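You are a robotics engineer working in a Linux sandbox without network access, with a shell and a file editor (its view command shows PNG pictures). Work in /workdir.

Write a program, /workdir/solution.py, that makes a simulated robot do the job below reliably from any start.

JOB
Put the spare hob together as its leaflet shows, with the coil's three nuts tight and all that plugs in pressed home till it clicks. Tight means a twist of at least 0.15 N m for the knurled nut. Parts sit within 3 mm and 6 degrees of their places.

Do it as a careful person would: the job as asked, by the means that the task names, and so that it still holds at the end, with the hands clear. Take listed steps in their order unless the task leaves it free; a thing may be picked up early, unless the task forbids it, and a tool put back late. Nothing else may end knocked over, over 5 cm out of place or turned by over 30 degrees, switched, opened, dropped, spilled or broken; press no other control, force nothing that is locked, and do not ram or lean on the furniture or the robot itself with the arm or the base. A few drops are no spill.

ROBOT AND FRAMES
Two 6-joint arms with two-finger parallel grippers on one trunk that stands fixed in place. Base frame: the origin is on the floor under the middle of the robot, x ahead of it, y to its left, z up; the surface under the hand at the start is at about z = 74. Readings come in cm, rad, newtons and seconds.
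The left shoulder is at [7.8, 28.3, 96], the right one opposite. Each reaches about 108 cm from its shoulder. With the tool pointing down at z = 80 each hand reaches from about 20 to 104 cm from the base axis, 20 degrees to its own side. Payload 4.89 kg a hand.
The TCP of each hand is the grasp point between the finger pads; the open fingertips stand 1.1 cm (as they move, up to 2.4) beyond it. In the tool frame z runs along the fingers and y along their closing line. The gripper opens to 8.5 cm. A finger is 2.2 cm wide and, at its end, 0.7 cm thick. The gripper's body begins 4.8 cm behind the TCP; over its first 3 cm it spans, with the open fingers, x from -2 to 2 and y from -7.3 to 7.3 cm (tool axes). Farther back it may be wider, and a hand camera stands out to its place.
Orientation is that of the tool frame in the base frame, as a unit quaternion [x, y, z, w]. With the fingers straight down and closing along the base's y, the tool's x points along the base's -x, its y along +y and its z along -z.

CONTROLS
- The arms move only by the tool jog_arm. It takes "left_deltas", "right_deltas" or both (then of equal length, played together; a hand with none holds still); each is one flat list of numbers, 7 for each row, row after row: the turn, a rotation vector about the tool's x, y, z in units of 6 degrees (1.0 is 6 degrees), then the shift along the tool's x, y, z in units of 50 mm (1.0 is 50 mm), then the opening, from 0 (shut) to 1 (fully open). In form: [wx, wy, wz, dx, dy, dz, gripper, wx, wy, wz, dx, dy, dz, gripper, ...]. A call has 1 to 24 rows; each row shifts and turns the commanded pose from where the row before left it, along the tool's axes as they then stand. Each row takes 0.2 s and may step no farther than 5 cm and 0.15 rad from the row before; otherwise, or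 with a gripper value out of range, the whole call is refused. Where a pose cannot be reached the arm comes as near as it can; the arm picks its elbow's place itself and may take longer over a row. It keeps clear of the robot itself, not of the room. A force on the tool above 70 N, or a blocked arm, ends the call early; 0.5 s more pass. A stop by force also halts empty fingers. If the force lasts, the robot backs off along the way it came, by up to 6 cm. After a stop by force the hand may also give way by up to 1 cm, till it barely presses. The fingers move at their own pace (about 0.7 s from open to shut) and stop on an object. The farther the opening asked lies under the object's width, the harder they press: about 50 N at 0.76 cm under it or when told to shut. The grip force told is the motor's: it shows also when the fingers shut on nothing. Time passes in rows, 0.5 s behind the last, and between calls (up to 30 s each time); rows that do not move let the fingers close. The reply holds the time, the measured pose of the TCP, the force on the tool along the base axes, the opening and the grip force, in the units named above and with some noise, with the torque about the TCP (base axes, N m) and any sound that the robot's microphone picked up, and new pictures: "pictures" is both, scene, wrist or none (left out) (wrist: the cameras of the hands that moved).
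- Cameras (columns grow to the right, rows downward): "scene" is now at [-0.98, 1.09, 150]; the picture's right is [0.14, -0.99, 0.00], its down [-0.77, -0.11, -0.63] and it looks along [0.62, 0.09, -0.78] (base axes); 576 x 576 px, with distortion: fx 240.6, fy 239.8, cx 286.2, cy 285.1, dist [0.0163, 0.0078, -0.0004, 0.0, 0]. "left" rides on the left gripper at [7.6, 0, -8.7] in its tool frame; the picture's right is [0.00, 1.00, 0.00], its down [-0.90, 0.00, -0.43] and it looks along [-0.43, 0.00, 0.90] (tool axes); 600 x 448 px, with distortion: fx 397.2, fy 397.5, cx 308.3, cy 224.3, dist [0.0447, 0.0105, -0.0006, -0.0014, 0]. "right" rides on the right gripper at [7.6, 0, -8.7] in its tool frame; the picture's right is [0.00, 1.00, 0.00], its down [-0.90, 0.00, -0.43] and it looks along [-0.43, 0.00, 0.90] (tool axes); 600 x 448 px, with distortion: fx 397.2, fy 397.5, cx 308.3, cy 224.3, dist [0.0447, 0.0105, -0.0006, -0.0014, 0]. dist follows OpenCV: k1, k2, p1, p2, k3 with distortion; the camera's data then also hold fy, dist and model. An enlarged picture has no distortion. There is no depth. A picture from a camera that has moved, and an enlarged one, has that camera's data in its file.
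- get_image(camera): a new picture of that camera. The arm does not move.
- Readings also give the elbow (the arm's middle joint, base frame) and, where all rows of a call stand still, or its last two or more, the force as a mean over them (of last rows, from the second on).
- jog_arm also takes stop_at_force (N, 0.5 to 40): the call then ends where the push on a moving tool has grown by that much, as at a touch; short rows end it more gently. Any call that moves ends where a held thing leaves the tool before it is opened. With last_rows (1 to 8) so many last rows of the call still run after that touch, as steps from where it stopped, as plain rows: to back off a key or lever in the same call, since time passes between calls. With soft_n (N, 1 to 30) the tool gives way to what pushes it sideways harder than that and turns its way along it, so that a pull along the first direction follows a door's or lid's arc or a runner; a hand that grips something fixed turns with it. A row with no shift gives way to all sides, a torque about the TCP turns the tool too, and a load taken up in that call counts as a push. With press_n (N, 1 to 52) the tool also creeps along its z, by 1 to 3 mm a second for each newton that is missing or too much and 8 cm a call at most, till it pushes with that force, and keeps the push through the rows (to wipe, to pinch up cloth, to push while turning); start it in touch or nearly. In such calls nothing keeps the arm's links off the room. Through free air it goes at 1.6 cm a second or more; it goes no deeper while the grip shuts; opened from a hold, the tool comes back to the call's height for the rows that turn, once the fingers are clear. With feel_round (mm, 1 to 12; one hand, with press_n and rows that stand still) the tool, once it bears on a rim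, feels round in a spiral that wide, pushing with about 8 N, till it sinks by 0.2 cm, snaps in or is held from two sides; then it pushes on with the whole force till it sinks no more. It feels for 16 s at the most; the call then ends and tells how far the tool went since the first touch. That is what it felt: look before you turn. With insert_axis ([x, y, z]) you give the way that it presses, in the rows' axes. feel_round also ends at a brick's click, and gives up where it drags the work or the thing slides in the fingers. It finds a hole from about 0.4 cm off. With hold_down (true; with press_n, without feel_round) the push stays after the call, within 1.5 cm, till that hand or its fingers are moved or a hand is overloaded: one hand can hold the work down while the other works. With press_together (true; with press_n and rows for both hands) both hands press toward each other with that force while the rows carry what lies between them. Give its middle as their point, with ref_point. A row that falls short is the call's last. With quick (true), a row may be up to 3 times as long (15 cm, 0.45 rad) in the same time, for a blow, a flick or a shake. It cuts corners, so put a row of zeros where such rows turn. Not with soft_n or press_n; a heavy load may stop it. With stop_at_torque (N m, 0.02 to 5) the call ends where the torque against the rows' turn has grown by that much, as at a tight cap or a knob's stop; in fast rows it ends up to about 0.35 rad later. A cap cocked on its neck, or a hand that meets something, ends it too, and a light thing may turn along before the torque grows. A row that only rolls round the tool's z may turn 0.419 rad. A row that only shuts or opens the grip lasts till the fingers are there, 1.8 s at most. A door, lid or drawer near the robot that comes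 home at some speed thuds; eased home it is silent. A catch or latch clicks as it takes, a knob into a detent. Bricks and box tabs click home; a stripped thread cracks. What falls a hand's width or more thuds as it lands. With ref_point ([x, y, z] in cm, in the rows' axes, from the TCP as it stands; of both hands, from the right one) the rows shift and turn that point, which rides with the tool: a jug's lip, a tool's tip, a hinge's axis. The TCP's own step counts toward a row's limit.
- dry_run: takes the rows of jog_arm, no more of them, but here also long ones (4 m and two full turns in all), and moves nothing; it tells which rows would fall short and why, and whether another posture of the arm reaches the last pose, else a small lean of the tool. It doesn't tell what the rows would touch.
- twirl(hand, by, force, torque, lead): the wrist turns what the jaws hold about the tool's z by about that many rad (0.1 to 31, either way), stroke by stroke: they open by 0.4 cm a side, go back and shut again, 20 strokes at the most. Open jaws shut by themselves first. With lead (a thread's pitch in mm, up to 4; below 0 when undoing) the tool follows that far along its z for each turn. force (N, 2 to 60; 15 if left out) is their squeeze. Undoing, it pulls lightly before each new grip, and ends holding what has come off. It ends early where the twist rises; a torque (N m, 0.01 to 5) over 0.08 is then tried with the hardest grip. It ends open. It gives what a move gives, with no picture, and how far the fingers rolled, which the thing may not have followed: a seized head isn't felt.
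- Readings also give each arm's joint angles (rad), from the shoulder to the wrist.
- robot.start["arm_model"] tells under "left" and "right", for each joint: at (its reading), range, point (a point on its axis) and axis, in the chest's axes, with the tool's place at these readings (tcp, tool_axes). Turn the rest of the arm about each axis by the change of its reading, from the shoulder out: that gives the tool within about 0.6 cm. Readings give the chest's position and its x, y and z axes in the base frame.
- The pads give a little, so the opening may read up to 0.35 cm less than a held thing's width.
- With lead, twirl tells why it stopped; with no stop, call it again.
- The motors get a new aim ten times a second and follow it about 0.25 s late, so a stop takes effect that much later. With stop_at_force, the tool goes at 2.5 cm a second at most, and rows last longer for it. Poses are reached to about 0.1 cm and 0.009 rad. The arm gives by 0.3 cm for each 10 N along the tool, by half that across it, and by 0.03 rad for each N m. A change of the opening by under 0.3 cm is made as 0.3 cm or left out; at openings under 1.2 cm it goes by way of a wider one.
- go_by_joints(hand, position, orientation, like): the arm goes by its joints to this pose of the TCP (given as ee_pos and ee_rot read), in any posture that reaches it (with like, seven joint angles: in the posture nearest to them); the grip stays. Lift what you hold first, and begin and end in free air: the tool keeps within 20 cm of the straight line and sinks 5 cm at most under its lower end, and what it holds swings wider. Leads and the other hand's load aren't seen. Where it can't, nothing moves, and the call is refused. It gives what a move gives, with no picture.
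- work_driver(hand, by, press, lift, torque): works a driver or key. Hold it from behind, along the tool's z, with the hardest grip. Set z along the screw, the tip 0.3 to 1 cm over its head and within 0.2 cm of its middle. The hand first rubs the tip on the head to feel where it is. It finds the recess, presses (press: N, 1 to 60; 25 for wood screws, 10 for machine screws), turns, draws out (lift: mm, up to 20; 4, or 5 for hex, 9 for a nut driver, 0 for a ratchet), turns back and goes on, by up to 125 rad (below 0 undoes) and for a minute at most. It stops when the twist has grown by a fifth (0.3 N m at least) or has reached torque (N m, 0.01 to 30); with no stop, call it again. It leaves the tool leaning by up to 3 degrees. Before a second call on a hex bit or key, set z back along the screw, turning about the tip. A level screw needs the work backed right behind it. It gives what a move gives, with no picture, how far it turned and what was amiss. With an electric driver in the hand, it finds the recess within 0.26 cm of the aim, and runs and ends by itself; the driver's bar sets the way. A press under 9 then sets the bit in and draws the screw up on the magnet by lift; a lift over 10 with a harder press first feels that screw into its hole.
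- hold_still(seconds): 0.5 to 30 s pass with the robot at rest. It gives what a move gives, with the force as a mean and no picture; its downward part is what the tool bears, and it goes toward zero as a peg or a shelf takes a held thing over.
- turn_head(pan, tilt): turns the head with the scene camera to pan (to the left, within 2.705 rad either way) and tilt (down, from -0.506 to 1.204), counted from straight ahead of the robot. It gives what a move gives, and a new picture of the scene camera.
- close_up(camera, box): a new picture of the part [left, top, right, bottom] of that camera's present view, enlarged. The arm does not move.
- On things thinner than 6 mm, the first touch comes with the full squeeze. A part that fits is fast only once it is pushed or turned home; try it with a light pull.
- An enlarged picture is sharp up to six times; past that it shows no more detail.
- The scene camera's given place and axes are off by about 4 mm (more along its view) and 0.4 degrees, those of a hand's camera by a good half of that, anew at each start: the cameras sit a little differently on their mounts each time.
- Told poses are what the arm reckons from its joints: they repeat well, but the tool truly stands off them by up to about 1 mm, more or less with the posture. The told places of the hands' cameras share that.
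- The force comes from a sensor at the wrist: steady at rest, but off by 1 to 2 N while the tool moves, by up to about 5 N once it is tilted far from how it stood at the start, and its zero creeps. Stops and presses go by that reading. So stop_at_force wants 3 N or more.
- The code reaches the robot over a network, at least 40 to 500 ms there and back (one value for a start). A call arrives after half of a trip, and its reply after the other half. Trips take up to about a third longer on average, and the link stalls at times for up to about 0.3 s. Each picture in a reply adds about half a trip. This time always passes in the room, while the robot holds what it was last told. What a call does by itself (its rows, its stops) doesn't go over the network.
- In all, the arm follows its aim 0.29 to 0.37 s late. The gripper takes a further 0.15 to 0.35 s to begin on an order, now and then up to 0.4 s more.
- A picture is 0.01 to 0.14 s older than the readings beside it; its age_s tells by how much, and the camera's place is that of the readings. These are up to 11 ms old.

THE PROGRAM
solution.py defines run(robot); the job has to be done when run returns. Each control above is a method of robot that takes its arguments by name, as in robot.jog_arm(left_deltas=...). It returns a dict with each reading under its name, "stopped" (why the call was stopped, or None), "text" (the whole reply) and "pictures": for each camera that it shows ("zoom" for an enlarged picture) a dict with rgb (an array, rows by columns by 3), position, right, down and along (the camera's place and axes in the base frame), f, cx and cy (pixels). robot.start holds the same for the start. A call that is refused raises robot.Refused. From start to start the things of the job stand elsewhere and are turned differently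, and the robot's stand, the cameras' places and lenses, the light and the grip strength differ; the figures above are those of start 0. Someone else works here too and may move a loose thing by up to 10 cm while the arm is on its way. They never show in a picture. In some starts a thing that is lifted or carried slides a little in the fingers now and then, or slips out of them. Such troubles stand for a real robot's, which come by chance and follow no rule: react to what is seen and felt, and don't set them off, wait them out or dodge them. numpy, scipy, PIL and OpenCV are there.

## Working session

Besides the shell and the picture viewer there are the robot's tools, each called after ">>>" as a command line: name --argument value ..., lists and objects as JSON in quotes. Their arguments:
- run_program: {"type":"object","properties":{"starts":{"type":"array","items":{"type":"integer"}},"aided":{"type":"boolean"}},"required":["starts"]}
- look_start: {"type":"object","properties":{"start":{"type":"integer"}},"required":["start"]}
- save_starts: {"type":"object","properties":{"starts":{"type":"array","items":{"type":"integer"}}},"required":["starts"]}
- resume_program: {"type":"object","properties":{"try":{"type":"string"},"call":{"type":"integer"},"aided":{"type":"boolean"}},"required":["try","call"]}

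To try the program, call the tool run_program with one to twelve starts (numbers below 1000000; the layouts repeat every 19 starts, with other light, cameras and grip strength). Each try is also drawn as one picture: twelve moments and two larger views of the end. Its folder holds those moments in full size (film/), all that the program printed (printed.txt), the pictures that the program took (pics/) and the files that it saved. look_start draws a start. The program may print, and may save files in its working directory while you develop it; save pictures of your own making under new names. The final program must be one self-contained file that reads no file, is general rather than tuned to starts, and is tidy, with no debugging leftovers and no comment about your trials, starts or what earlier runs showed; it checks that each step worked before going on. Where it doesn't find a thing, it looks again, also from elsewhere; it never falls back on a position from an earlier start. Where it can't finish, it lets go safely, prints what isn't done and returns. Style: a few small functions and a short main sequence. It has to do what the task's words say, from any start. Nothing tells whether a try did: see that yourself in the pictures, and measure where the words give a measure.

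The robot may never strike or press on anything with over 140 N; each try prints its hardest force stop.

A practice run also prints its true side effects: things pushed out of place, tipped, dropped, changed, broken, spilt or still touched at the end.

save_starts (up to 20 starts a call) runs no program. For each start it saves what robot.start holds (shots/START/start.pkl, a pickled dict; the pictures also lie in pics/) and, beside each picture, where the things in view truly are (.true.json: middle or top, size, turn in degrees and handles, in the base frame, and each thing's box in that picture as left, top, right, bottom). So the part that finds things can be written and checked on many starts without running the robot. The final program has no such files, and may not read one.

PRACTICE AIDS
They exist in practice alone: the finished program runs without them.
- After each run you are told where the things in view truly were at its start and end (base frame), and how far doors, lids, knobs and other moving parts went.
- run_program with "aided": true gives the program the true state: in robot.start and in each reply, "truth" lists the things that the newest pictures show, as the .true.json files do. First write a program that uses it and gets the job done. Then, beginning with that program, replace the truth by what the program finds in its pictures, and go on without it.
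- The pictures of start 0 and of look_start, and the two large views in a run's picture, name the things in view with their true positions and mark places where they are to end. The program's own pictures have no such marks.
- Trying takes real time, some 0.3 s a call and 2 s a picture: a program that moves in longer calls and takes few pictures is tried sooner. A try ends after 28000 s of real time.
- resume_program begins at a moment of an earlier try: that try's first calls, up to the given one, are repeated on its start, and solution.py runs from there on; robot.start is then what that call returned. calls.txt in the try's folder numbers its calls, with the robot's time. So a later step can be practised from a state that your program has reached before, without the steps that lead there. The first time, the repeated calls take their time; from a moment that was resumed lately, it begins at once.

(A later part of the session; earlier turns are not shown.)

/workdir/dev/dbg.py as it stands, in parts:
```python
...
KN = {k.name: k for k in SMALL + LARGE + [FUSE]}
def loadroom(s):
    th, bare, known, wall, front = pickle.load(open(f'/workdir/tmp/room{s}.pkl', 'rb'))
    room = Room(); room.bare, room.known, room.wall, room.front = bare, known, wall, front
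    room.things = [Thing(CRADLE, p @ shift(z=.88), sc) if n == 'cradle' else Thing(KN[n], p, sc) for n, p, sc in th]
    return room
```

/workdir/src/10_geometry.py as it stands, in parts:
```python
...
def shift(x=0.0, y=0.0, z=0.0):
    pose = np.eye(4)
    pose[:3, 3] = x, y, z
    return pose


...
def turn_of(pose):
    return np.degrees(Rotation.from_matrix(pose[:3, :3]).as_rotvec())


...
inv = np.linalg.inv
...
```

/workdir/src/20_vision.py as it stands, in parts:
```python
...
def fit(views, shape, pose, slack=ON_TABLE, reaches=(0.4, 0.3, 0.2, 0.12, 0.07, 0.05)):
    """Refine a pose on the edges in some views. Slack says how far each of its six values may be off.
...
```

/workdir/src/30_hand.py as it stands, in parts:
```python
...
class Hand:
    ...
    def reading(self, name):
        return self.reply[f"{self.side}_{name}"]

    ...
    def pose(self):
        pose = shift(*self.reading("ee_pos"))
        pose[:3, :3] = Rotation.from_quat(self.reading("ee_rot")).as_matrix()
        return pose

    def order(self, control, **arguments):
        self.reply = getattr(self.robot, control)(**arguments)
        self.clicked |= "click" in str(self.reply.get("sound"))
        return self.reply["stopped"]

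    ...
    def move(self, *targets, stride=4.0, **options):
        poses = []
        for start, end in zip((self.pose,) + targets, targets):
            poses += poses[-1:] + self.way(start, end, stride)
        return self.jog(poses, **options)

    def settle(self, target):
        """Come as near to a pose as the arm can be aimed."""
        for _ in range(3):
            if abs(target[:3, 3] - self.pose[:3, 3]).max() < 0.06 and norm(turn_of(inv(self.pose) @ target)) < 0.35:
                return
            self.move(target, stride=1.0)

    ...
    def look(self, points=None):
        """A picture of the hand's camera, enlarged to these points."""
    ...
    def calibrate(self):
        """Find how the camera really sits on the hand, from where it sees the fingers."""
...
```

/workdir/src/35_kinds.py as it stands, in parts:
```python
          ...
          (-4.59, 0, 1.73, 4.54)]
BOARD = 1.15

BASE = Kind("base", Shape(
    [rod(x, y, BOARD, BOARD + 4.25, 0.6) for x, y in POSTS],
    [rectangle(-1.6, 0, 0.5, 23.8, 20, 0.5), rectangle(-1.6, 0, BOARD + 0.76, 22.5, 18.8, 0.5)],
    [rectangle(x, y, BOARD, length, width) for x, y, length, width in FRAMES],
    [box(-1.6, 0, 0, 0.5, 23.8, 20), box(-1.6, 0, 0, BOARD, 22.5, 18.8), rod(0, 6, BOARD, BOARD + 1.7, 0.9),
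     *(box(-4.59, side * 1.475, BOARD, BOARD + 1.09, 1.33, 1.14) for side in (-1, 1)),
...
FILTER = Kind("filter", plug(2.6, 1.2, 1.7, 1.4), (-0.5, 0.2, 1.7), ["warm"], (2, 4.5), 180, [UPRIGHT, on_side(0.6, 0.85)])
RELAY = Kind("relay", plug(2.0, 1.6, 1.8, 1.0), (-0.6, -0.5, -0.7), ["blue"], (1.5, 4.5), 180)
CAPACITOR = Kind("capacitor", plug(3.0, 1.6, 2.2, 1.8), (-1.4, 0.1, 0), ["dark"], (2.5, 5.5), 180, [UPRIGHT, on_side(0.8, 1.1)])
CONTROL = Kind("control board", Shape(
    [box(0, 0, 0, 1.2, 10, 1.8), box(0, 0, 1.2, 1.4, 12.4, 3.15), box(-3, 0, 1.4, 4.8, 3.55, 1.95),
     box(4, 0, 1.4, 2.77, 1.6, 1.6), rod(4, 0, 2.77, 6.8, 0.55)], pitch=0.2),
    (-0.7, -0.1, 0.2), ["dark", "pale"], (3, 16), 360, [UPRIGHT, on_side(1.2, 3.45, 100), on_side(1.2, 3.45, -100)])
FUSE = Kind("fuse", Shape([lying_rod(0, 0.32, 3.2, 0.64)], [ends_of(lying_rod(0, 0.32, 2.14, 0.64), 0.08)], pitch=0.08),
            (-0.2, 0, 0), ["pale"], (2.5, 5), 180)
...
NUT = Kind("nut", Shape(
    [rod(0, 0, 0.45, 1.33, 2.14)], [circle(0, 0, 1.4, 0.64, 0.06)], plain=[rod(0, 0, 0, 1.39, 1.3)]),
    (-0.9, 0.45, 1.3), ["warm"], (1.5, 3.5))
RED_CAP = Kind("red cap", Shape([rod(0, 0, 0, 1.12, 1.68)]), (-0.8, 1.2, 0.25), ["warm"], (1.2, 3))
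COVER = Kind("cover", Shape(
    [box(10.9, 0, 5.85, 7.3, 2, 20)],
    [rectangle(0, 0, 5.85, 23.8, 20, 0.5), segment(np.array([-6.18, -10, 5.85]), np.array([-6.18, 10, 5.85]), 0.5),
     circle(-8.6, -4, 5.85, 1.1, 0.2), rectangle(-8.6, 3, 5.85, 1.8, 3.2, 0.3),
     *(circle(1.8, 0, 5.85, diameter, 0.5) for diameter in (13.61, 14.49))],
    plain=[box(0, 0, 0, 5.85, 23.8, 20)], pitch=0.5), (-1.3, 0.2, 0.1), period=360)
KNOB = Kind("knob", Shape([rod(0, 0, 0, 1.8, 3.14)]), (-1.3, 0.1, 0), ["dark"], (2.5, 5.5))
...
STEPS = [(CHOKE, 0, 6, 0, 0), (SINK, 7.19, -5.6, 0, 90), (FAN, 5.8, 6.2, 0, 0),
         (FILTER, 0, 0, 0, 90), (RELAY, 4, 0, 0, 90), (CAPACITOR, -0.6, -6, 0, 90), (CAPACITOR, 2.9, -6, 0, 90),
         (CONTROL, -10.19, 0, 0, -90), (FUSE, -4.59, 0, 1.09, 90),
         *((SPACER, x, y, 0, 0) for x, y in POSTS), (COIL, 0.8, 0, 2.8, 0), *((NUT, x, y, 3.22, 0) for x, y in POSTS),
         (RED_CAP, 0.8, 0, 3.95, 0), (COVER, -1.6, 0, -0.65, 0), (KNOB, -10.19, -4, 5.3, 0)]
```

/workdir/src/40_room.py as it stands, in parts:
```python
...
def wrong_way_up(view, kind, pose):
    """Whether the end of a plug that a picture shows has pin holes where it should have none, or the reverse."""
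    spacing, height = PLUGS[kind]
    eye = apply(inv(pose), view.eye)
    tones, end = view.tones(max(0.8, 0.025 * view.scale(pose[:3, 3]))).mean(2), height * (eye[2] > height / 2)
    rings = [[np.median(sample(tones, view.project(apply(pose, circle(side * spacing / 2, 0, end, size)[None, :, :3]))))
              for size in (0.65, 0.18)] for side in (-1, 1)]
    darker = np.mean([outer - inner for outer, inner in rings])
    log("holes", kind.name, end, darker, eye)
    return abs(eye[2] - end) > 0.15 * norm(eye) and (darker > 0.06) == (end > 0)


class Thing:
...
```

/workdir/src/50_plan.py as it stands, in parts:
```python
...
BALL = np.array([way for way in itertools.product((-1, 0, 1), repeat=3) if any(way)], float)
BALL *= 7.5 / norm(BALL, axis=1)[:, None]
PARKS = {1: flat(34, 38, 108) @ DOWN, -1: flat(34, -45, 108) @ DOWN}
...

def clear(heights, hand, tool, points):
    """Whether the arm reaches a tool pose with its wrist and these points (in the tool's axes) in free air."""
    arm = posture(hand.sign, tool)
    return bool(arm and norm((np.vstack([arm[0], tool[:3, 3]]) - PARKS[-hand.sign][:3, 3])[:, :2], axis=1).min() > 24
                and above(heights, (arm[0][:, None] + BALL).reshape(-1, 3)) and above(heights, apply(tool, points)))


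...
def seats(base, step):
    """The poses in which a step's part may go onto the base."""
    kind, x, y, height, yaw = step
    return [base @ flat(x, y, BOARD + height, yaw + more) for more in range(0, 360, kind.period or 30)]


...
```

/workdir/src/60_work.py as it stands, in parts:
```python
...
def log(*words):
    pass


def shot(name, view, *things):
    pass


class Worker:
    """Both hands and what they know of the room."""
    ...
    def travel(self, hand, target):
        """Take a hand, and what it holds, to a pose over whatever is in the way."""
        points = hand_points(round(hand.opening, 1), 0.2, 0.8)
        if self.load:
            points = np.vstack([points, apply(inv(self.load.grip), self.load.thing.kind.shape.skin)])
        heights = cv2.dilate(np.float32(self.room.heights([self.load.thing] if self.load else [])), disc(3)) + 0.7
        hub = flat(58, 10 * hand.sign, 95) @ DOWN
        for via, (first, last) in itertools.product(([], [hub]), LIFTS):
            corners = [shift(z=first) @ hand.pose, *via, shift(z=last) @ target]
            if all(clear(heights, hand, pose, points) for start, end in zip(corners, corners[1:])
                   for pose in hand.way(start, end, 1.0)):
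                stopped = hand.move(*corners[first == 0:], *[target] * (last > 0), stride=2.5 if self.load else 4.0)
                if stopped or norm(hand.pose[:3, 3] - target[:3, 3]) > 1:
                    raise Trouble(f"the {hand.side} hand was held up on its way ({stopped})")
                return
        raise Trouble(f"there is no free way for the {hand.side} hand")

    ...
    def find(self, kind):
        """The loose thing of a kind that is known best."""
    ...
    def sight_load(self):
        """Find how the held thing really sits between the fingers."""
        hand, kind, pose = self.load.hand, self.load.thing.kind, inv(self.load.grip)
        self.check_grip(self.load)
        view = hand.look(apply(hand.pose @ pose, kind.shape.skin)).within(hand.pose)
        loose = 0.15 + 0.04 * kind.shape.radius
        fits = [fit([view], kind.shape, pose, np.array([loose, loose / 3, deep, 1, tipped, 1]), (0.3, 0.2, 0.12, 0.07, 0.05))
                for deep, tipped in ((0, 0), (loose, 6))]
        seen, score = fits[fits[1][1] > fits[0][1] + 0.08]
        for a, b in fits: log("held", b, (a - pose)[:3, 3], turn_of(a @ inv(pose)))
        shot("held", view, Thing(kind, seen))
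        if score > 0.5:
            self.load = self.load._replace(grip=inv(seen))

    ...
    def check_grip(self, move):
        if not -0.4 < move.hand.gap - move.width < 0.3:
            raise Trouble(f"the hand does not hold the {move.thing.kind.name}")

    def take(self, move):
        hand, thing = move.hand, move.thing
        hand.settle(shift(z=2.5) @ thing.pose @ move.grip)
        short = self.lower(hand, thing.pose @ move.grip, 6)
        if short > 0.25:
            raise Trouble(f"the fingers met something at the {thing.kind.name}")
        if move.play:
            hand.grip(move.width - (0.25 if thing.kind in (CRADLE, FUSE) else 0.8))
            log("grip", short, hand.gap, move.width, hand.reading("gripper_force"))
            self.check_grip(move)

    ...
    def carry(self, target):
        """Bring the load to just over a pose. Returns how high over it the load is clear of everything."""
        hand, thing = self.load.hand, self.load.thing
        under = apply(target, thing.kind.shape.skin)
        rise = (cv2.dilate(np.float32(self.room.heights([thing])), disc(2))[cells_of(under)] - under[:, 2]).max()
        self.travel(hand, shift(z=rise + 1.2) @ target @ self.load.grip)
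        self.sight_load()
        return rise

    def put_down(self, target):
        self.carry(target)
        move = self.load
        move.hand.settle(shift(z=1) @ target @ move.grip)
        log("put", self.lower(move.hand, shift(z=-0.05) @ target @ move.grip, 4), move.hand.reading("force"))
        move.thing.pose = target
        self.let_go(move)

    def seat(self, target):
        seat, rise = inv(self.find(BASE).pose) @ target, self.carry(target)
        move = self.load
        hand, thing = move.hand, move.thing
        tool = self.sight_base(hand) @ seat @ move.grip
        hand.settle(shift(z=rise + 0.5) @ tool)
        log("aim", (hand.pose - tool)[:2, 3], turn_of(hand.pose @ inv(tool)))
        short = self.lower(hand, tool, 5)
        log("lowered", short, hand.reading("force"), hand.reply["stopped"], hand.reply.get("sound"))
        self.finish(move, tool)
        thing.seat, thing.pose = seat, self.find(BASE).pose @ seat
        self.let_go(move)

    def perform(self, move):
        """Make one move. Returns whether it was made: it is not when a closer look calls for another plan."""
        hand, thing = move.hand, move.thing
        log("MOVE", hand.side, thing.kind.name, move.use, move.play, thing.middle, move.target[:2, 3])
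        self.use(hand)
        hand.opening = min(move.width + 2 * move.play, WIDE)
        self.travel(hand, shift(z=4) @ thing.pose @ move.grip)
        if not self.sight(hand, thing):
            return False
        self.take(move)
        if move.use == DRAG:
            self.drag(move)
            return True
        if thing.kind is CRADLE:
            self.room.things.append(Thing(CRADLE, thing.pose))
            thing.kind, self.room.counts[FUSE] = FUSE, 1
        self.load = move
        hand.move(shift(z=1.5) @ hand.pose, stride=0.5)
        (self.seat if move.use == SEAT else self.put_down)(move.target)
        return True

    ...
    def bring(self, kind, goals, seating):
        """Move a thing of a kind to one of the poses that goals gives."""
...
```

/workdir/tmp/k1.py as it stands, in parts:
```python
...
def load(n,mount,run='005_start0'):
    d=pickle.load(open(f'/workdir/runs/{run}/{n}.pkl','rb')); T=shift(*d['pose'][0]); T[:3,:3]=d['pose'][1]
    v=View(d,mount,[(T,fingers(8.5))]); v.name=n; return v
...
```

View /workdir/tmp/a.png

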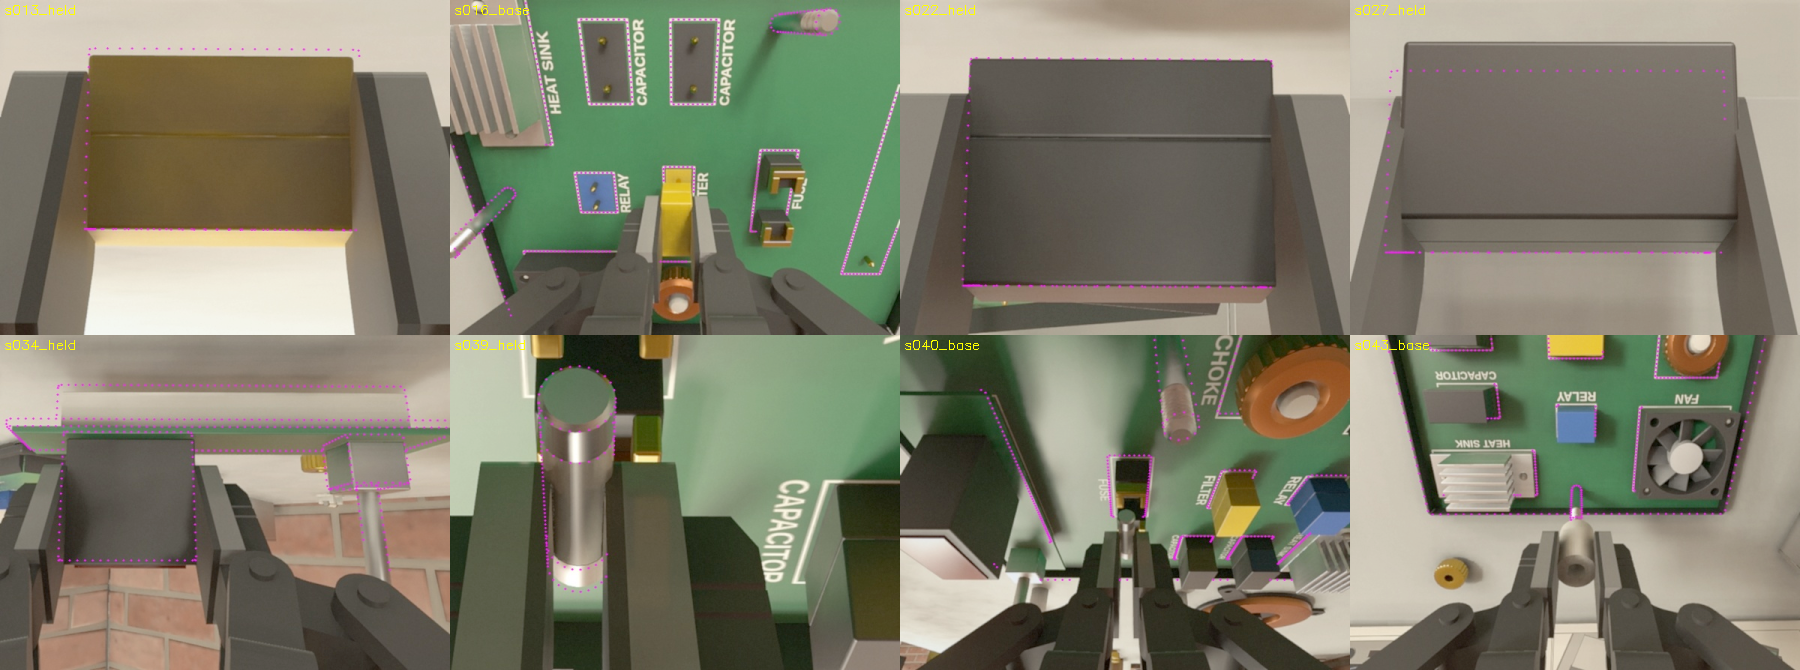

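```bash
cd /workdir && python3 - <<'EOF'
p='src/50_plan.py'; s=open(p).read()
s=s.replace("BALL *= 7.5 / norm","BALL /= norm")
s=s.replace("def clear(heights, hand, tool, points):","def clear(heights, hand, tool, points, wrist=7.5):").replace("arm[0][:, None] + BALL)","arm[0][:, None] + wrist * BALL)")
open(p,'w').write(s)
p='dev/t_plan.py'; s=open(p).read(); s=s.replace("+BALL)","+7.5*BALL)"); open(p,'w').write(s)
p='src/35_kinds.py'; s=open(p).read(); s=s.replace("BOARD = 1.15","BOARD = 1.1"); open(p,'w').write(s)
p='src/40_room.py'; s=open(p).read(); s=s.replace("(darker > 0.06)","(darker > 0.12)"); open(p,'w').write(s)
p='src/60_work.py'; s=open(p).read()
s=s.replace("clear(heights, hand, pose, points) for start","clear(heights, hand, pose, points, 6.3) for start")
s=s.replace("self.travel(hand, shift(z=4) @ thing.pose @ move.grip)","self.travel(hand, shift(z=2) @ thing.pose @ move.grip @ shift(z=-3))")
s=s.replace("hand.settle(shift(z=2.5) @ thing.pose @ move.grip)","hand.settle(shift(z=3) @ thing.pose @ move.grip)")
a=s.index("        fits = [fit("); b=s.index('        shot("held"')
s=s[:a]+'''        seen, score = fit([view], kind.shape, pose, np.array([loose, loose / 3, loose, 1, 4, 1]))
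        log("held", score, (seen - pose)[:3, 3], turn_of(seen @ inv(pose)))
'''+s[b:]
s=s.replace("        self.sight_load()\n        return rise","        self.check_grip(self.load)\n        return rise")
s=s.replace("        self.check_grip(self.load)\n        view = hand.look(apply","        view = hand.look(apply")
s=s.replace("self.carry(target)\n        move = self.load\n        hand, thing","self.carry(target)\n        self.sight_load()\n        move = self.load\n        hand, thing")
s=s.replace("        move.hand.settle(shift(z=1) @ target @ move.grip)\n","").replace("shift(z=-0.05) @ target @ move.grip, 4)","shift(z=-0.1) @ target @ move.grip, 4)")
s=s.replace("        self.finish(move, tool)\n","        self.finish(move, tool, short)\n")
s=s.replace('''        log("lowered", short, hand.reading("force"), hand.reply["stopped"], hand.reply.get("sound"))''','''        log("lowered", short, hand.reading("force"), bool(hand.reply["stopped"]))''')
open(p,'w').write(s)
EOF
cat >> dev/dbg.py <<'EOF'

class Spy:
    """counts calls, logs unusual reply lines"""
    def __init__(s, robot, n=0): s.r, s.n, s.start, s.Refused = robot, n, robot.start, robot.Refused
    def __getattr__(s, name):
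        def call(**kw):
            rep = getattr(s.r, name)(**kw); s.n += 1
            if name != 'close_up':
                odd = [l for l in rep['text'].split('\n') if l and not l.startswith(('time', 'left_', 'right_', 'chest', 'head pan', 'left joints', 'right joints')) and 'by as much as was asked' not in l]
                if odd: log(f'   #{s.n}', name, ' / '.join(odd)[:330])
            return rep
        return call
def dump(w, tag):
    r = w.room
    d = dict(n=w.hands[0].robot.n, room={k: v for k, v in r.__dict__.items() if k not in ('things', 'counts')}, counts={k.name: v for k, v in r.counts.items()},
             things=[{**t.__dict__, 'kind': t.kind.name} for t in r.things],
             hands=[{k: v for k, v in h.__dict__.items() if k != 'robot'} for h in w.hands])
    for h in d['hands']: h['reply'] = {k: v for k, v in h['reply'].items() if k != 'pictures'}
    import gzip; pickle.dump(d, gzip.open(f'state_{tag}.pkl', 'wb', 1)); log(f'== state {tag} at call {d["n"]}')
def restore(robot, path):
    import gzip; d = pickle.load(gzip.open(path, 'rb'))
    spy = Spy(robot, d['n']); spy.start = dict(robot.start, pictures={h['side']: h['lens'] for h in d['hands']})
    w = Worker(spy); w.room.__dict__.update(d['room']); w.room.counts = {KN[k]: v for k, v in d['counts'].items()}
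    for t in d['things']:
        th = Thing(None, None); th.__dict__.update(t); th.kind = KN[t['kind']]; w.room.things.append(th)
    for h, e in zip(w.hands, d['hands']): h.__dict__.update(e)
    return w
EOF
cat > dev/e1.py <<'EOF'

def finish(self, move, tool, short):
    hand, kind = move.hand, move.thing.kind
    def rep(tag): log(tag, hand.pose[2, 3] - tool[2, 3], hand.reading('force'), hand.reading('torque'), bool(hand.reply['stopped']))
    if kind is NUT:
        hand.move(shift(z=-.3) @ tool, stride=.15, stop_at_force=8); rep('push')
        for _ in range(4):
            hand.order('twirl', hand=hand.side, by=25, lead=1.0, torque=0.25); rep('twirl')
            if 'twist' in hand.reply['text']: break
        return
    for n in (12, 25, 40) if kind in (FILTER, RELAY, CAPACITOR, CONTROL, FUSE, RED_CAP, KNOB, COVER) else (10,):
        hand.move(shift(z=-0.04 * n - .2) @ tool, stride=0.2, stop_at_force=n); rep(f'ramp{n}')
        if 'click' in hand.reply['text']: break
Worker.finish = finish
def run(robot):
    w = Worker(Spy(robot)); w.room = loadroom(11)
    for h in w.hands: h.calibrate()
    try:
        for i, step in enumerate(STEPS[:18]):
            dump(w, i)
            w.bring(step[0], lambda: seats(w.find(BASE).pose, step), True)
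        dump(w, 18)
    except Trouble as e: print(e)
EOF
cat > dev/lg.sh <<'EOF'
# compact view of a log: lg.sh run [from-pattern] [grep -v pattern]
awk -v p="${2:-.}" '$0~p{f=1} f' runs/$1*/log.txt | tr '\n' '|' | sed 's/|  \[s/ [s/g; s/  */ /g; s/\[ /[/g; s/ \]/]/g' | tr '|' '\n' | grep -Ev "${3:-^zzz}" | cut -c1-${4:-330}
EOF
python3 dev/build.py dev/dbg.py dev/e1.py
```

```text
1347 lines
```

>>> run_program --starts '[11]'

```text
start 11: the program ran to its end; ended at 847 s after 482 calls; force stops 0; side effects: none; picture: runs/012_start11/film.png
truly, at the start (base frame, cm): fan middle [40.7, -25.6, 74.7], turned -112.0 degrees; heat sink middle [67.0, -4.7, 75.2], turned 47.0 degrees; copper choke middle [57.9, -26.1, 74.7], turned -100.0 degrees; copper coil middle [83.9, -11.0, 74.9], turned -90.0 degrees; white spacer middle [71.6, -32.7, 75.4], turned -177.0 degrees; white spacer middle [60.4, -4.3, 75.4], turned 131.0 degrees; white spacer middle [73.9, -5.3, 75.4], turned -177.0 degrees; glass-topped cover middle [79.9, 41.8, 77.7], turned 169.0 degrees; black capacitor middle [52.8, 22.7, 74.8], turned -14.0 degrees; black capacitor middle [59.2, -18.3, 74.8], turned 117.0 degrees; blue relay middle [67.0, -18.1, 74.9], turned -142.0 degrees; yellow filter middle [47.3, 13.1, 74.6], turned 5.0 degrees; fuse middle [60.8, 47.8, 75.2], turned -90.0 degrees; control board middle [54.5, 34.6, 75.2], turned 150.0 degrees; knurled nut middle [56.8, 9.4, 74.7], turned 80.0 degrees; knurled nut middle [88.8, 3.9, 74.7], turned -23.0 degrees
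truly, at the end (base frame, cm): fan middle [79.2, 19.4, 75.8], turned -90.0 degrees; heat sink middle [80.5, 7.6, 76.3], turned 90.0 degrees; copper choke middle [73.4, 19.2, 75.8], turned -151.0 degrees; copper coil middle [83.9, -11.0, 74.9], turned -90.0 degrees; white spacer middle [71.6, -32.7, 75.4], turned -177.0 degrees; white spacer middle [60.4, -4.3, 75.4], turned 131.0 degrees; white spacer middle [73.9, -5.3, 75.4], turned -177.0 degrees; glass-topped cover middle [79.9, 41.8, 77.7], turned 169.0 degrees; black capacitor middle [72.7, 7.3, 76.2], turned 90.0 degrees; black capacitor middle [59.2, -18.3, 74.8], turned 117.0 degrees; blue relay middle [77.4, 13.2, 76.0], turned -90.0 degrees; yellow filter middle [73.3, 13.3, 76.0], turned 90.0 degrees; fuse middle [60.8, 47.8, 75.2], turned -90.0 degrees; control board middle [54.5, 34.6, 75.2], turned 150.0 degrees; knurled nut middle [56.8, 9.4, 74.7], turned 80.0 degrees; knurled nut middle [49.7, 17.9, 74.7], turned 16.0 degrees
the left hand was held up on its way (stopped in row 5 (left hand): the held thing left the tool; the commanded pose is now the measured one)
the hand does not hold the heat sink
there is no free way for the left hand
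there is no free way for the left hand
there is no free way for the left hand
there is no free way for the left hand
there is no free way for the left hand
there is no free way for the left hand
there is no free way for the left hand
there is no free way for the left hand
there is no free way for the left hand
there is no free way for the left hand
there is no free way for the left hand
there is no free way for the left hand
there is no free way for the left hand
there is no free way for the left hand
there is no free way for the left hand
there is no free way for the left hand
there is no free way for the left hand
there is no free way for the left hand
there is no free way for the left hand
the capacitor would not go to its place
```

```bash
cd /workdir && bash dev/lg.sh 012_start11 "state 1 " "^(sight|grip|held|base|aim)" | head -75
```

```text
== state 1 at call 33
MOVE left heat sink 2 0.60 [66.91 -4.72 75.2] [80.85 7.57]
 #41 jog_arm stopped in row 5 (left hand): the held thing left the tool; the commanded pose is now the measured one
TROUBLE the left hand was held up on its way (stopped in row 5 (left hand): the held thing left the tool; the commanded pose is now the measured one)
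MOVE left heat sink 2 0.60 [66.77 -3.28 75.2] [80.85 7.57]
 #55 jog_arm stopped in row 4 (left hand): the held thing left the tool; the commanded pose is now the measured one
TROUBLE the hand does not hold the heat sink
MOVE left heat sink 2 0.60 [66.73 -3.1 75.2] [80.85 7.57]
lowered 0.58 [2.6, 0.0, 0.5] True
ramp10 0.48 [2.0, -0.2, -0.9] [0.03, 0.08, -0.04] True
== state 2 at call 81
MOVE right fan 1 0.60 [40.6 -25.58 74.75] [46. 0.]
put 0.08 [-0.2, -0.8, 1.1]
MOVE left fan 2 0.60 [46. 0. 74.75] [79.26 19.5]
lowered -0.01 [1.1, 0.9, -0.3] False
ramp10 -0.14 [1.0, 0.4, 9.1] [0.35, 0.19, -0.02] False
== state 3 at call 113
MOVE left filter 1 0.35 [47.22 13.15 74.6] [46. 4.]
holes filter 1.70 -0.00 [-0.01 17.55 5.4]
put 0.10 [-1.0, -0.3, -0.8]
MOVE left filter 2 0.60 [46. 4. 74.85] [73.59 13.26]
holes filter 1.70 0.00 [-7.43 0.09 16.33]
lowered 0.33 [1.0, -0.2, 1.0] True
ramp12 0.33 [0.1, -0.2, 1.6] [0.08, 0.01, 0.01] True
 #145 jog_arm heard: snap
ramp25 0.19 [-0.1, -0.5, 3.2] [0.14, 0.01, -0.01] True
ramp40 0.19 [-0.1, 0.3, 3.8] [0.01, 0.09, 0.12] True
== state 4 at call 148
MOVE left relay 2 0.60 [66.89 -18.14 74.9] [77.39 13.26]
holes relay 1.80 0.00 [-7.55 -0.01 16.58]
lowered 0.74 [1.0, -0.5, 0.8] True
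ramp12 0.74 [0.4, 0.0, 1.0] [0.02, 0.08, 0.0] True
 #164 jog_arm heard: snap
ramp25 0.43 [-0.1, -0.2, 1.4] [0.01, -0.01, 0.02] True
ramp40 0.34 [0.6, -0.5, 1.3] [0.06, -0.02, 0.01] True
== state 5 at call 167
MOVE left capacitor 1 0.35 [59.13 -18.3 74.8] [46. 4.]
TROUBLE there is no free way for the left hand
MOVE left capacitor 1 0.35 [52.92 22.75 74.8] [46. 4.]
TROUBLE there is no free way for the left hand
MOVE left capacitor 1 0.35 [53.04 22.64 74.8] [46. 4.]
TROUBLE there is no free way for the left hand
MOVE left capacitor 1 0.35 [53.05 22.59 74.8] [46. 4.]
holes capacitor 2.20 -0.00 [0.18 6.71 16.27]
put 0.00 [-1.2, -0.5, -1.0]
MOVE left capacitor 2 0.60 [46. 4. 75.1] [72.53 7.29]
holes capacitor 2.20 -0.00 [-7.37 -0.18 16.86]
lowered 0.57 [0.7, -3.6, 0.5] True
ramp12 0.55 [0.8, -3.3, 0.6] [-0.06, 0.08, -0.02] True
 #239 jog_arm heard: snap
ramp25 0.14 [-0.2, -3.1, 0.7] [-0.1, -0.05, 0.02] True
ramp40 0.13 [-4.5, -1.4, 37.4] [0.03, 0.25, 0.02] False
== state 6 at call 242
MOVE left capacitor 1 0.35 [59.13 -18.32 74.8] [46. 4.]
TROUBLE there is no free way for the left hand
MOVE left capacitor 1 0.35 [59.15 -18.29 74.8] [46. 4.]
TROUBLE there is no free way for the left hand
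MOVE left capacitor 1 0.35 [59.17 -18.35 74.8] [46. 4.]
TROUBLE there is no free way for the left hand
MOVE left capacitor 1 0.35 [59.17 -18.37 74.8] [46. 4.]
TROUBLE there is no free way for the left hand
MOVE left capacitor 1 0.35 [59.17 -18.34 74.8] [46. 4.]
TROUBLE there is no free way for the left hand
MOVE left capacitor 1 0.35 [59.14 -18.33 74.8] [46. 4.]
TROUBLE there is no free way for the left hand
MOVE left capacitor 1 0.35 [59.14 -18.29 74.8] [46. 4.]
TROUBLE there is no free way for the left hand
MOVE left capacitor 1 0.35 [59.15 -18.33 74.8] [46. 4.]
TROUBLE there is no free way for the left hand
MOVE left capacitor 1 0.35 [59.15 -18.31 74.8] [46. 4.]
TROUBLE there is no free way for the left hand
MOVE left capacitor 1 0.35 [59.15 -18.34 74.8] [46. 4.]
TROUBLE there is no free way for the left hand
MOVE left capacitor 1 0.35 [59.17 -18.33 74.8] [46. 4.]
TROUBLE there is no free way for the left hand
```

```bash
cd /workdir && ls && wc -l src/* dev/*
```

```text
dev
pics
runs
shots
solution.py
src
start0
tmp
  177 src/10_geometry.py
  163 src/20_vision.py
  162 src/30_hand.py
  168 src/35_kinds.py
  213 src/40_room.py
  153 src/50_plan.py
  240 src/60_work.py
    1 dev/allroom.sh
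   49 dev/base0.py
    7 dev/build.py
   14 dev/cam0.py
   48 dev/dbg.py
   23 dev/e1.py
   16 dev/kin0.py
    2 dev/lg.sh
   42 dev/meas.py
   15 dev/mont.py
   45 dev/off.py
   29 dev/sweep.py
   11 dev/t_map.py
   45 dev/t_plan.py
   22 dev/t_room.py
   10 dev/t_show.py
   17 dev/t_tint.py
 1672 total
```

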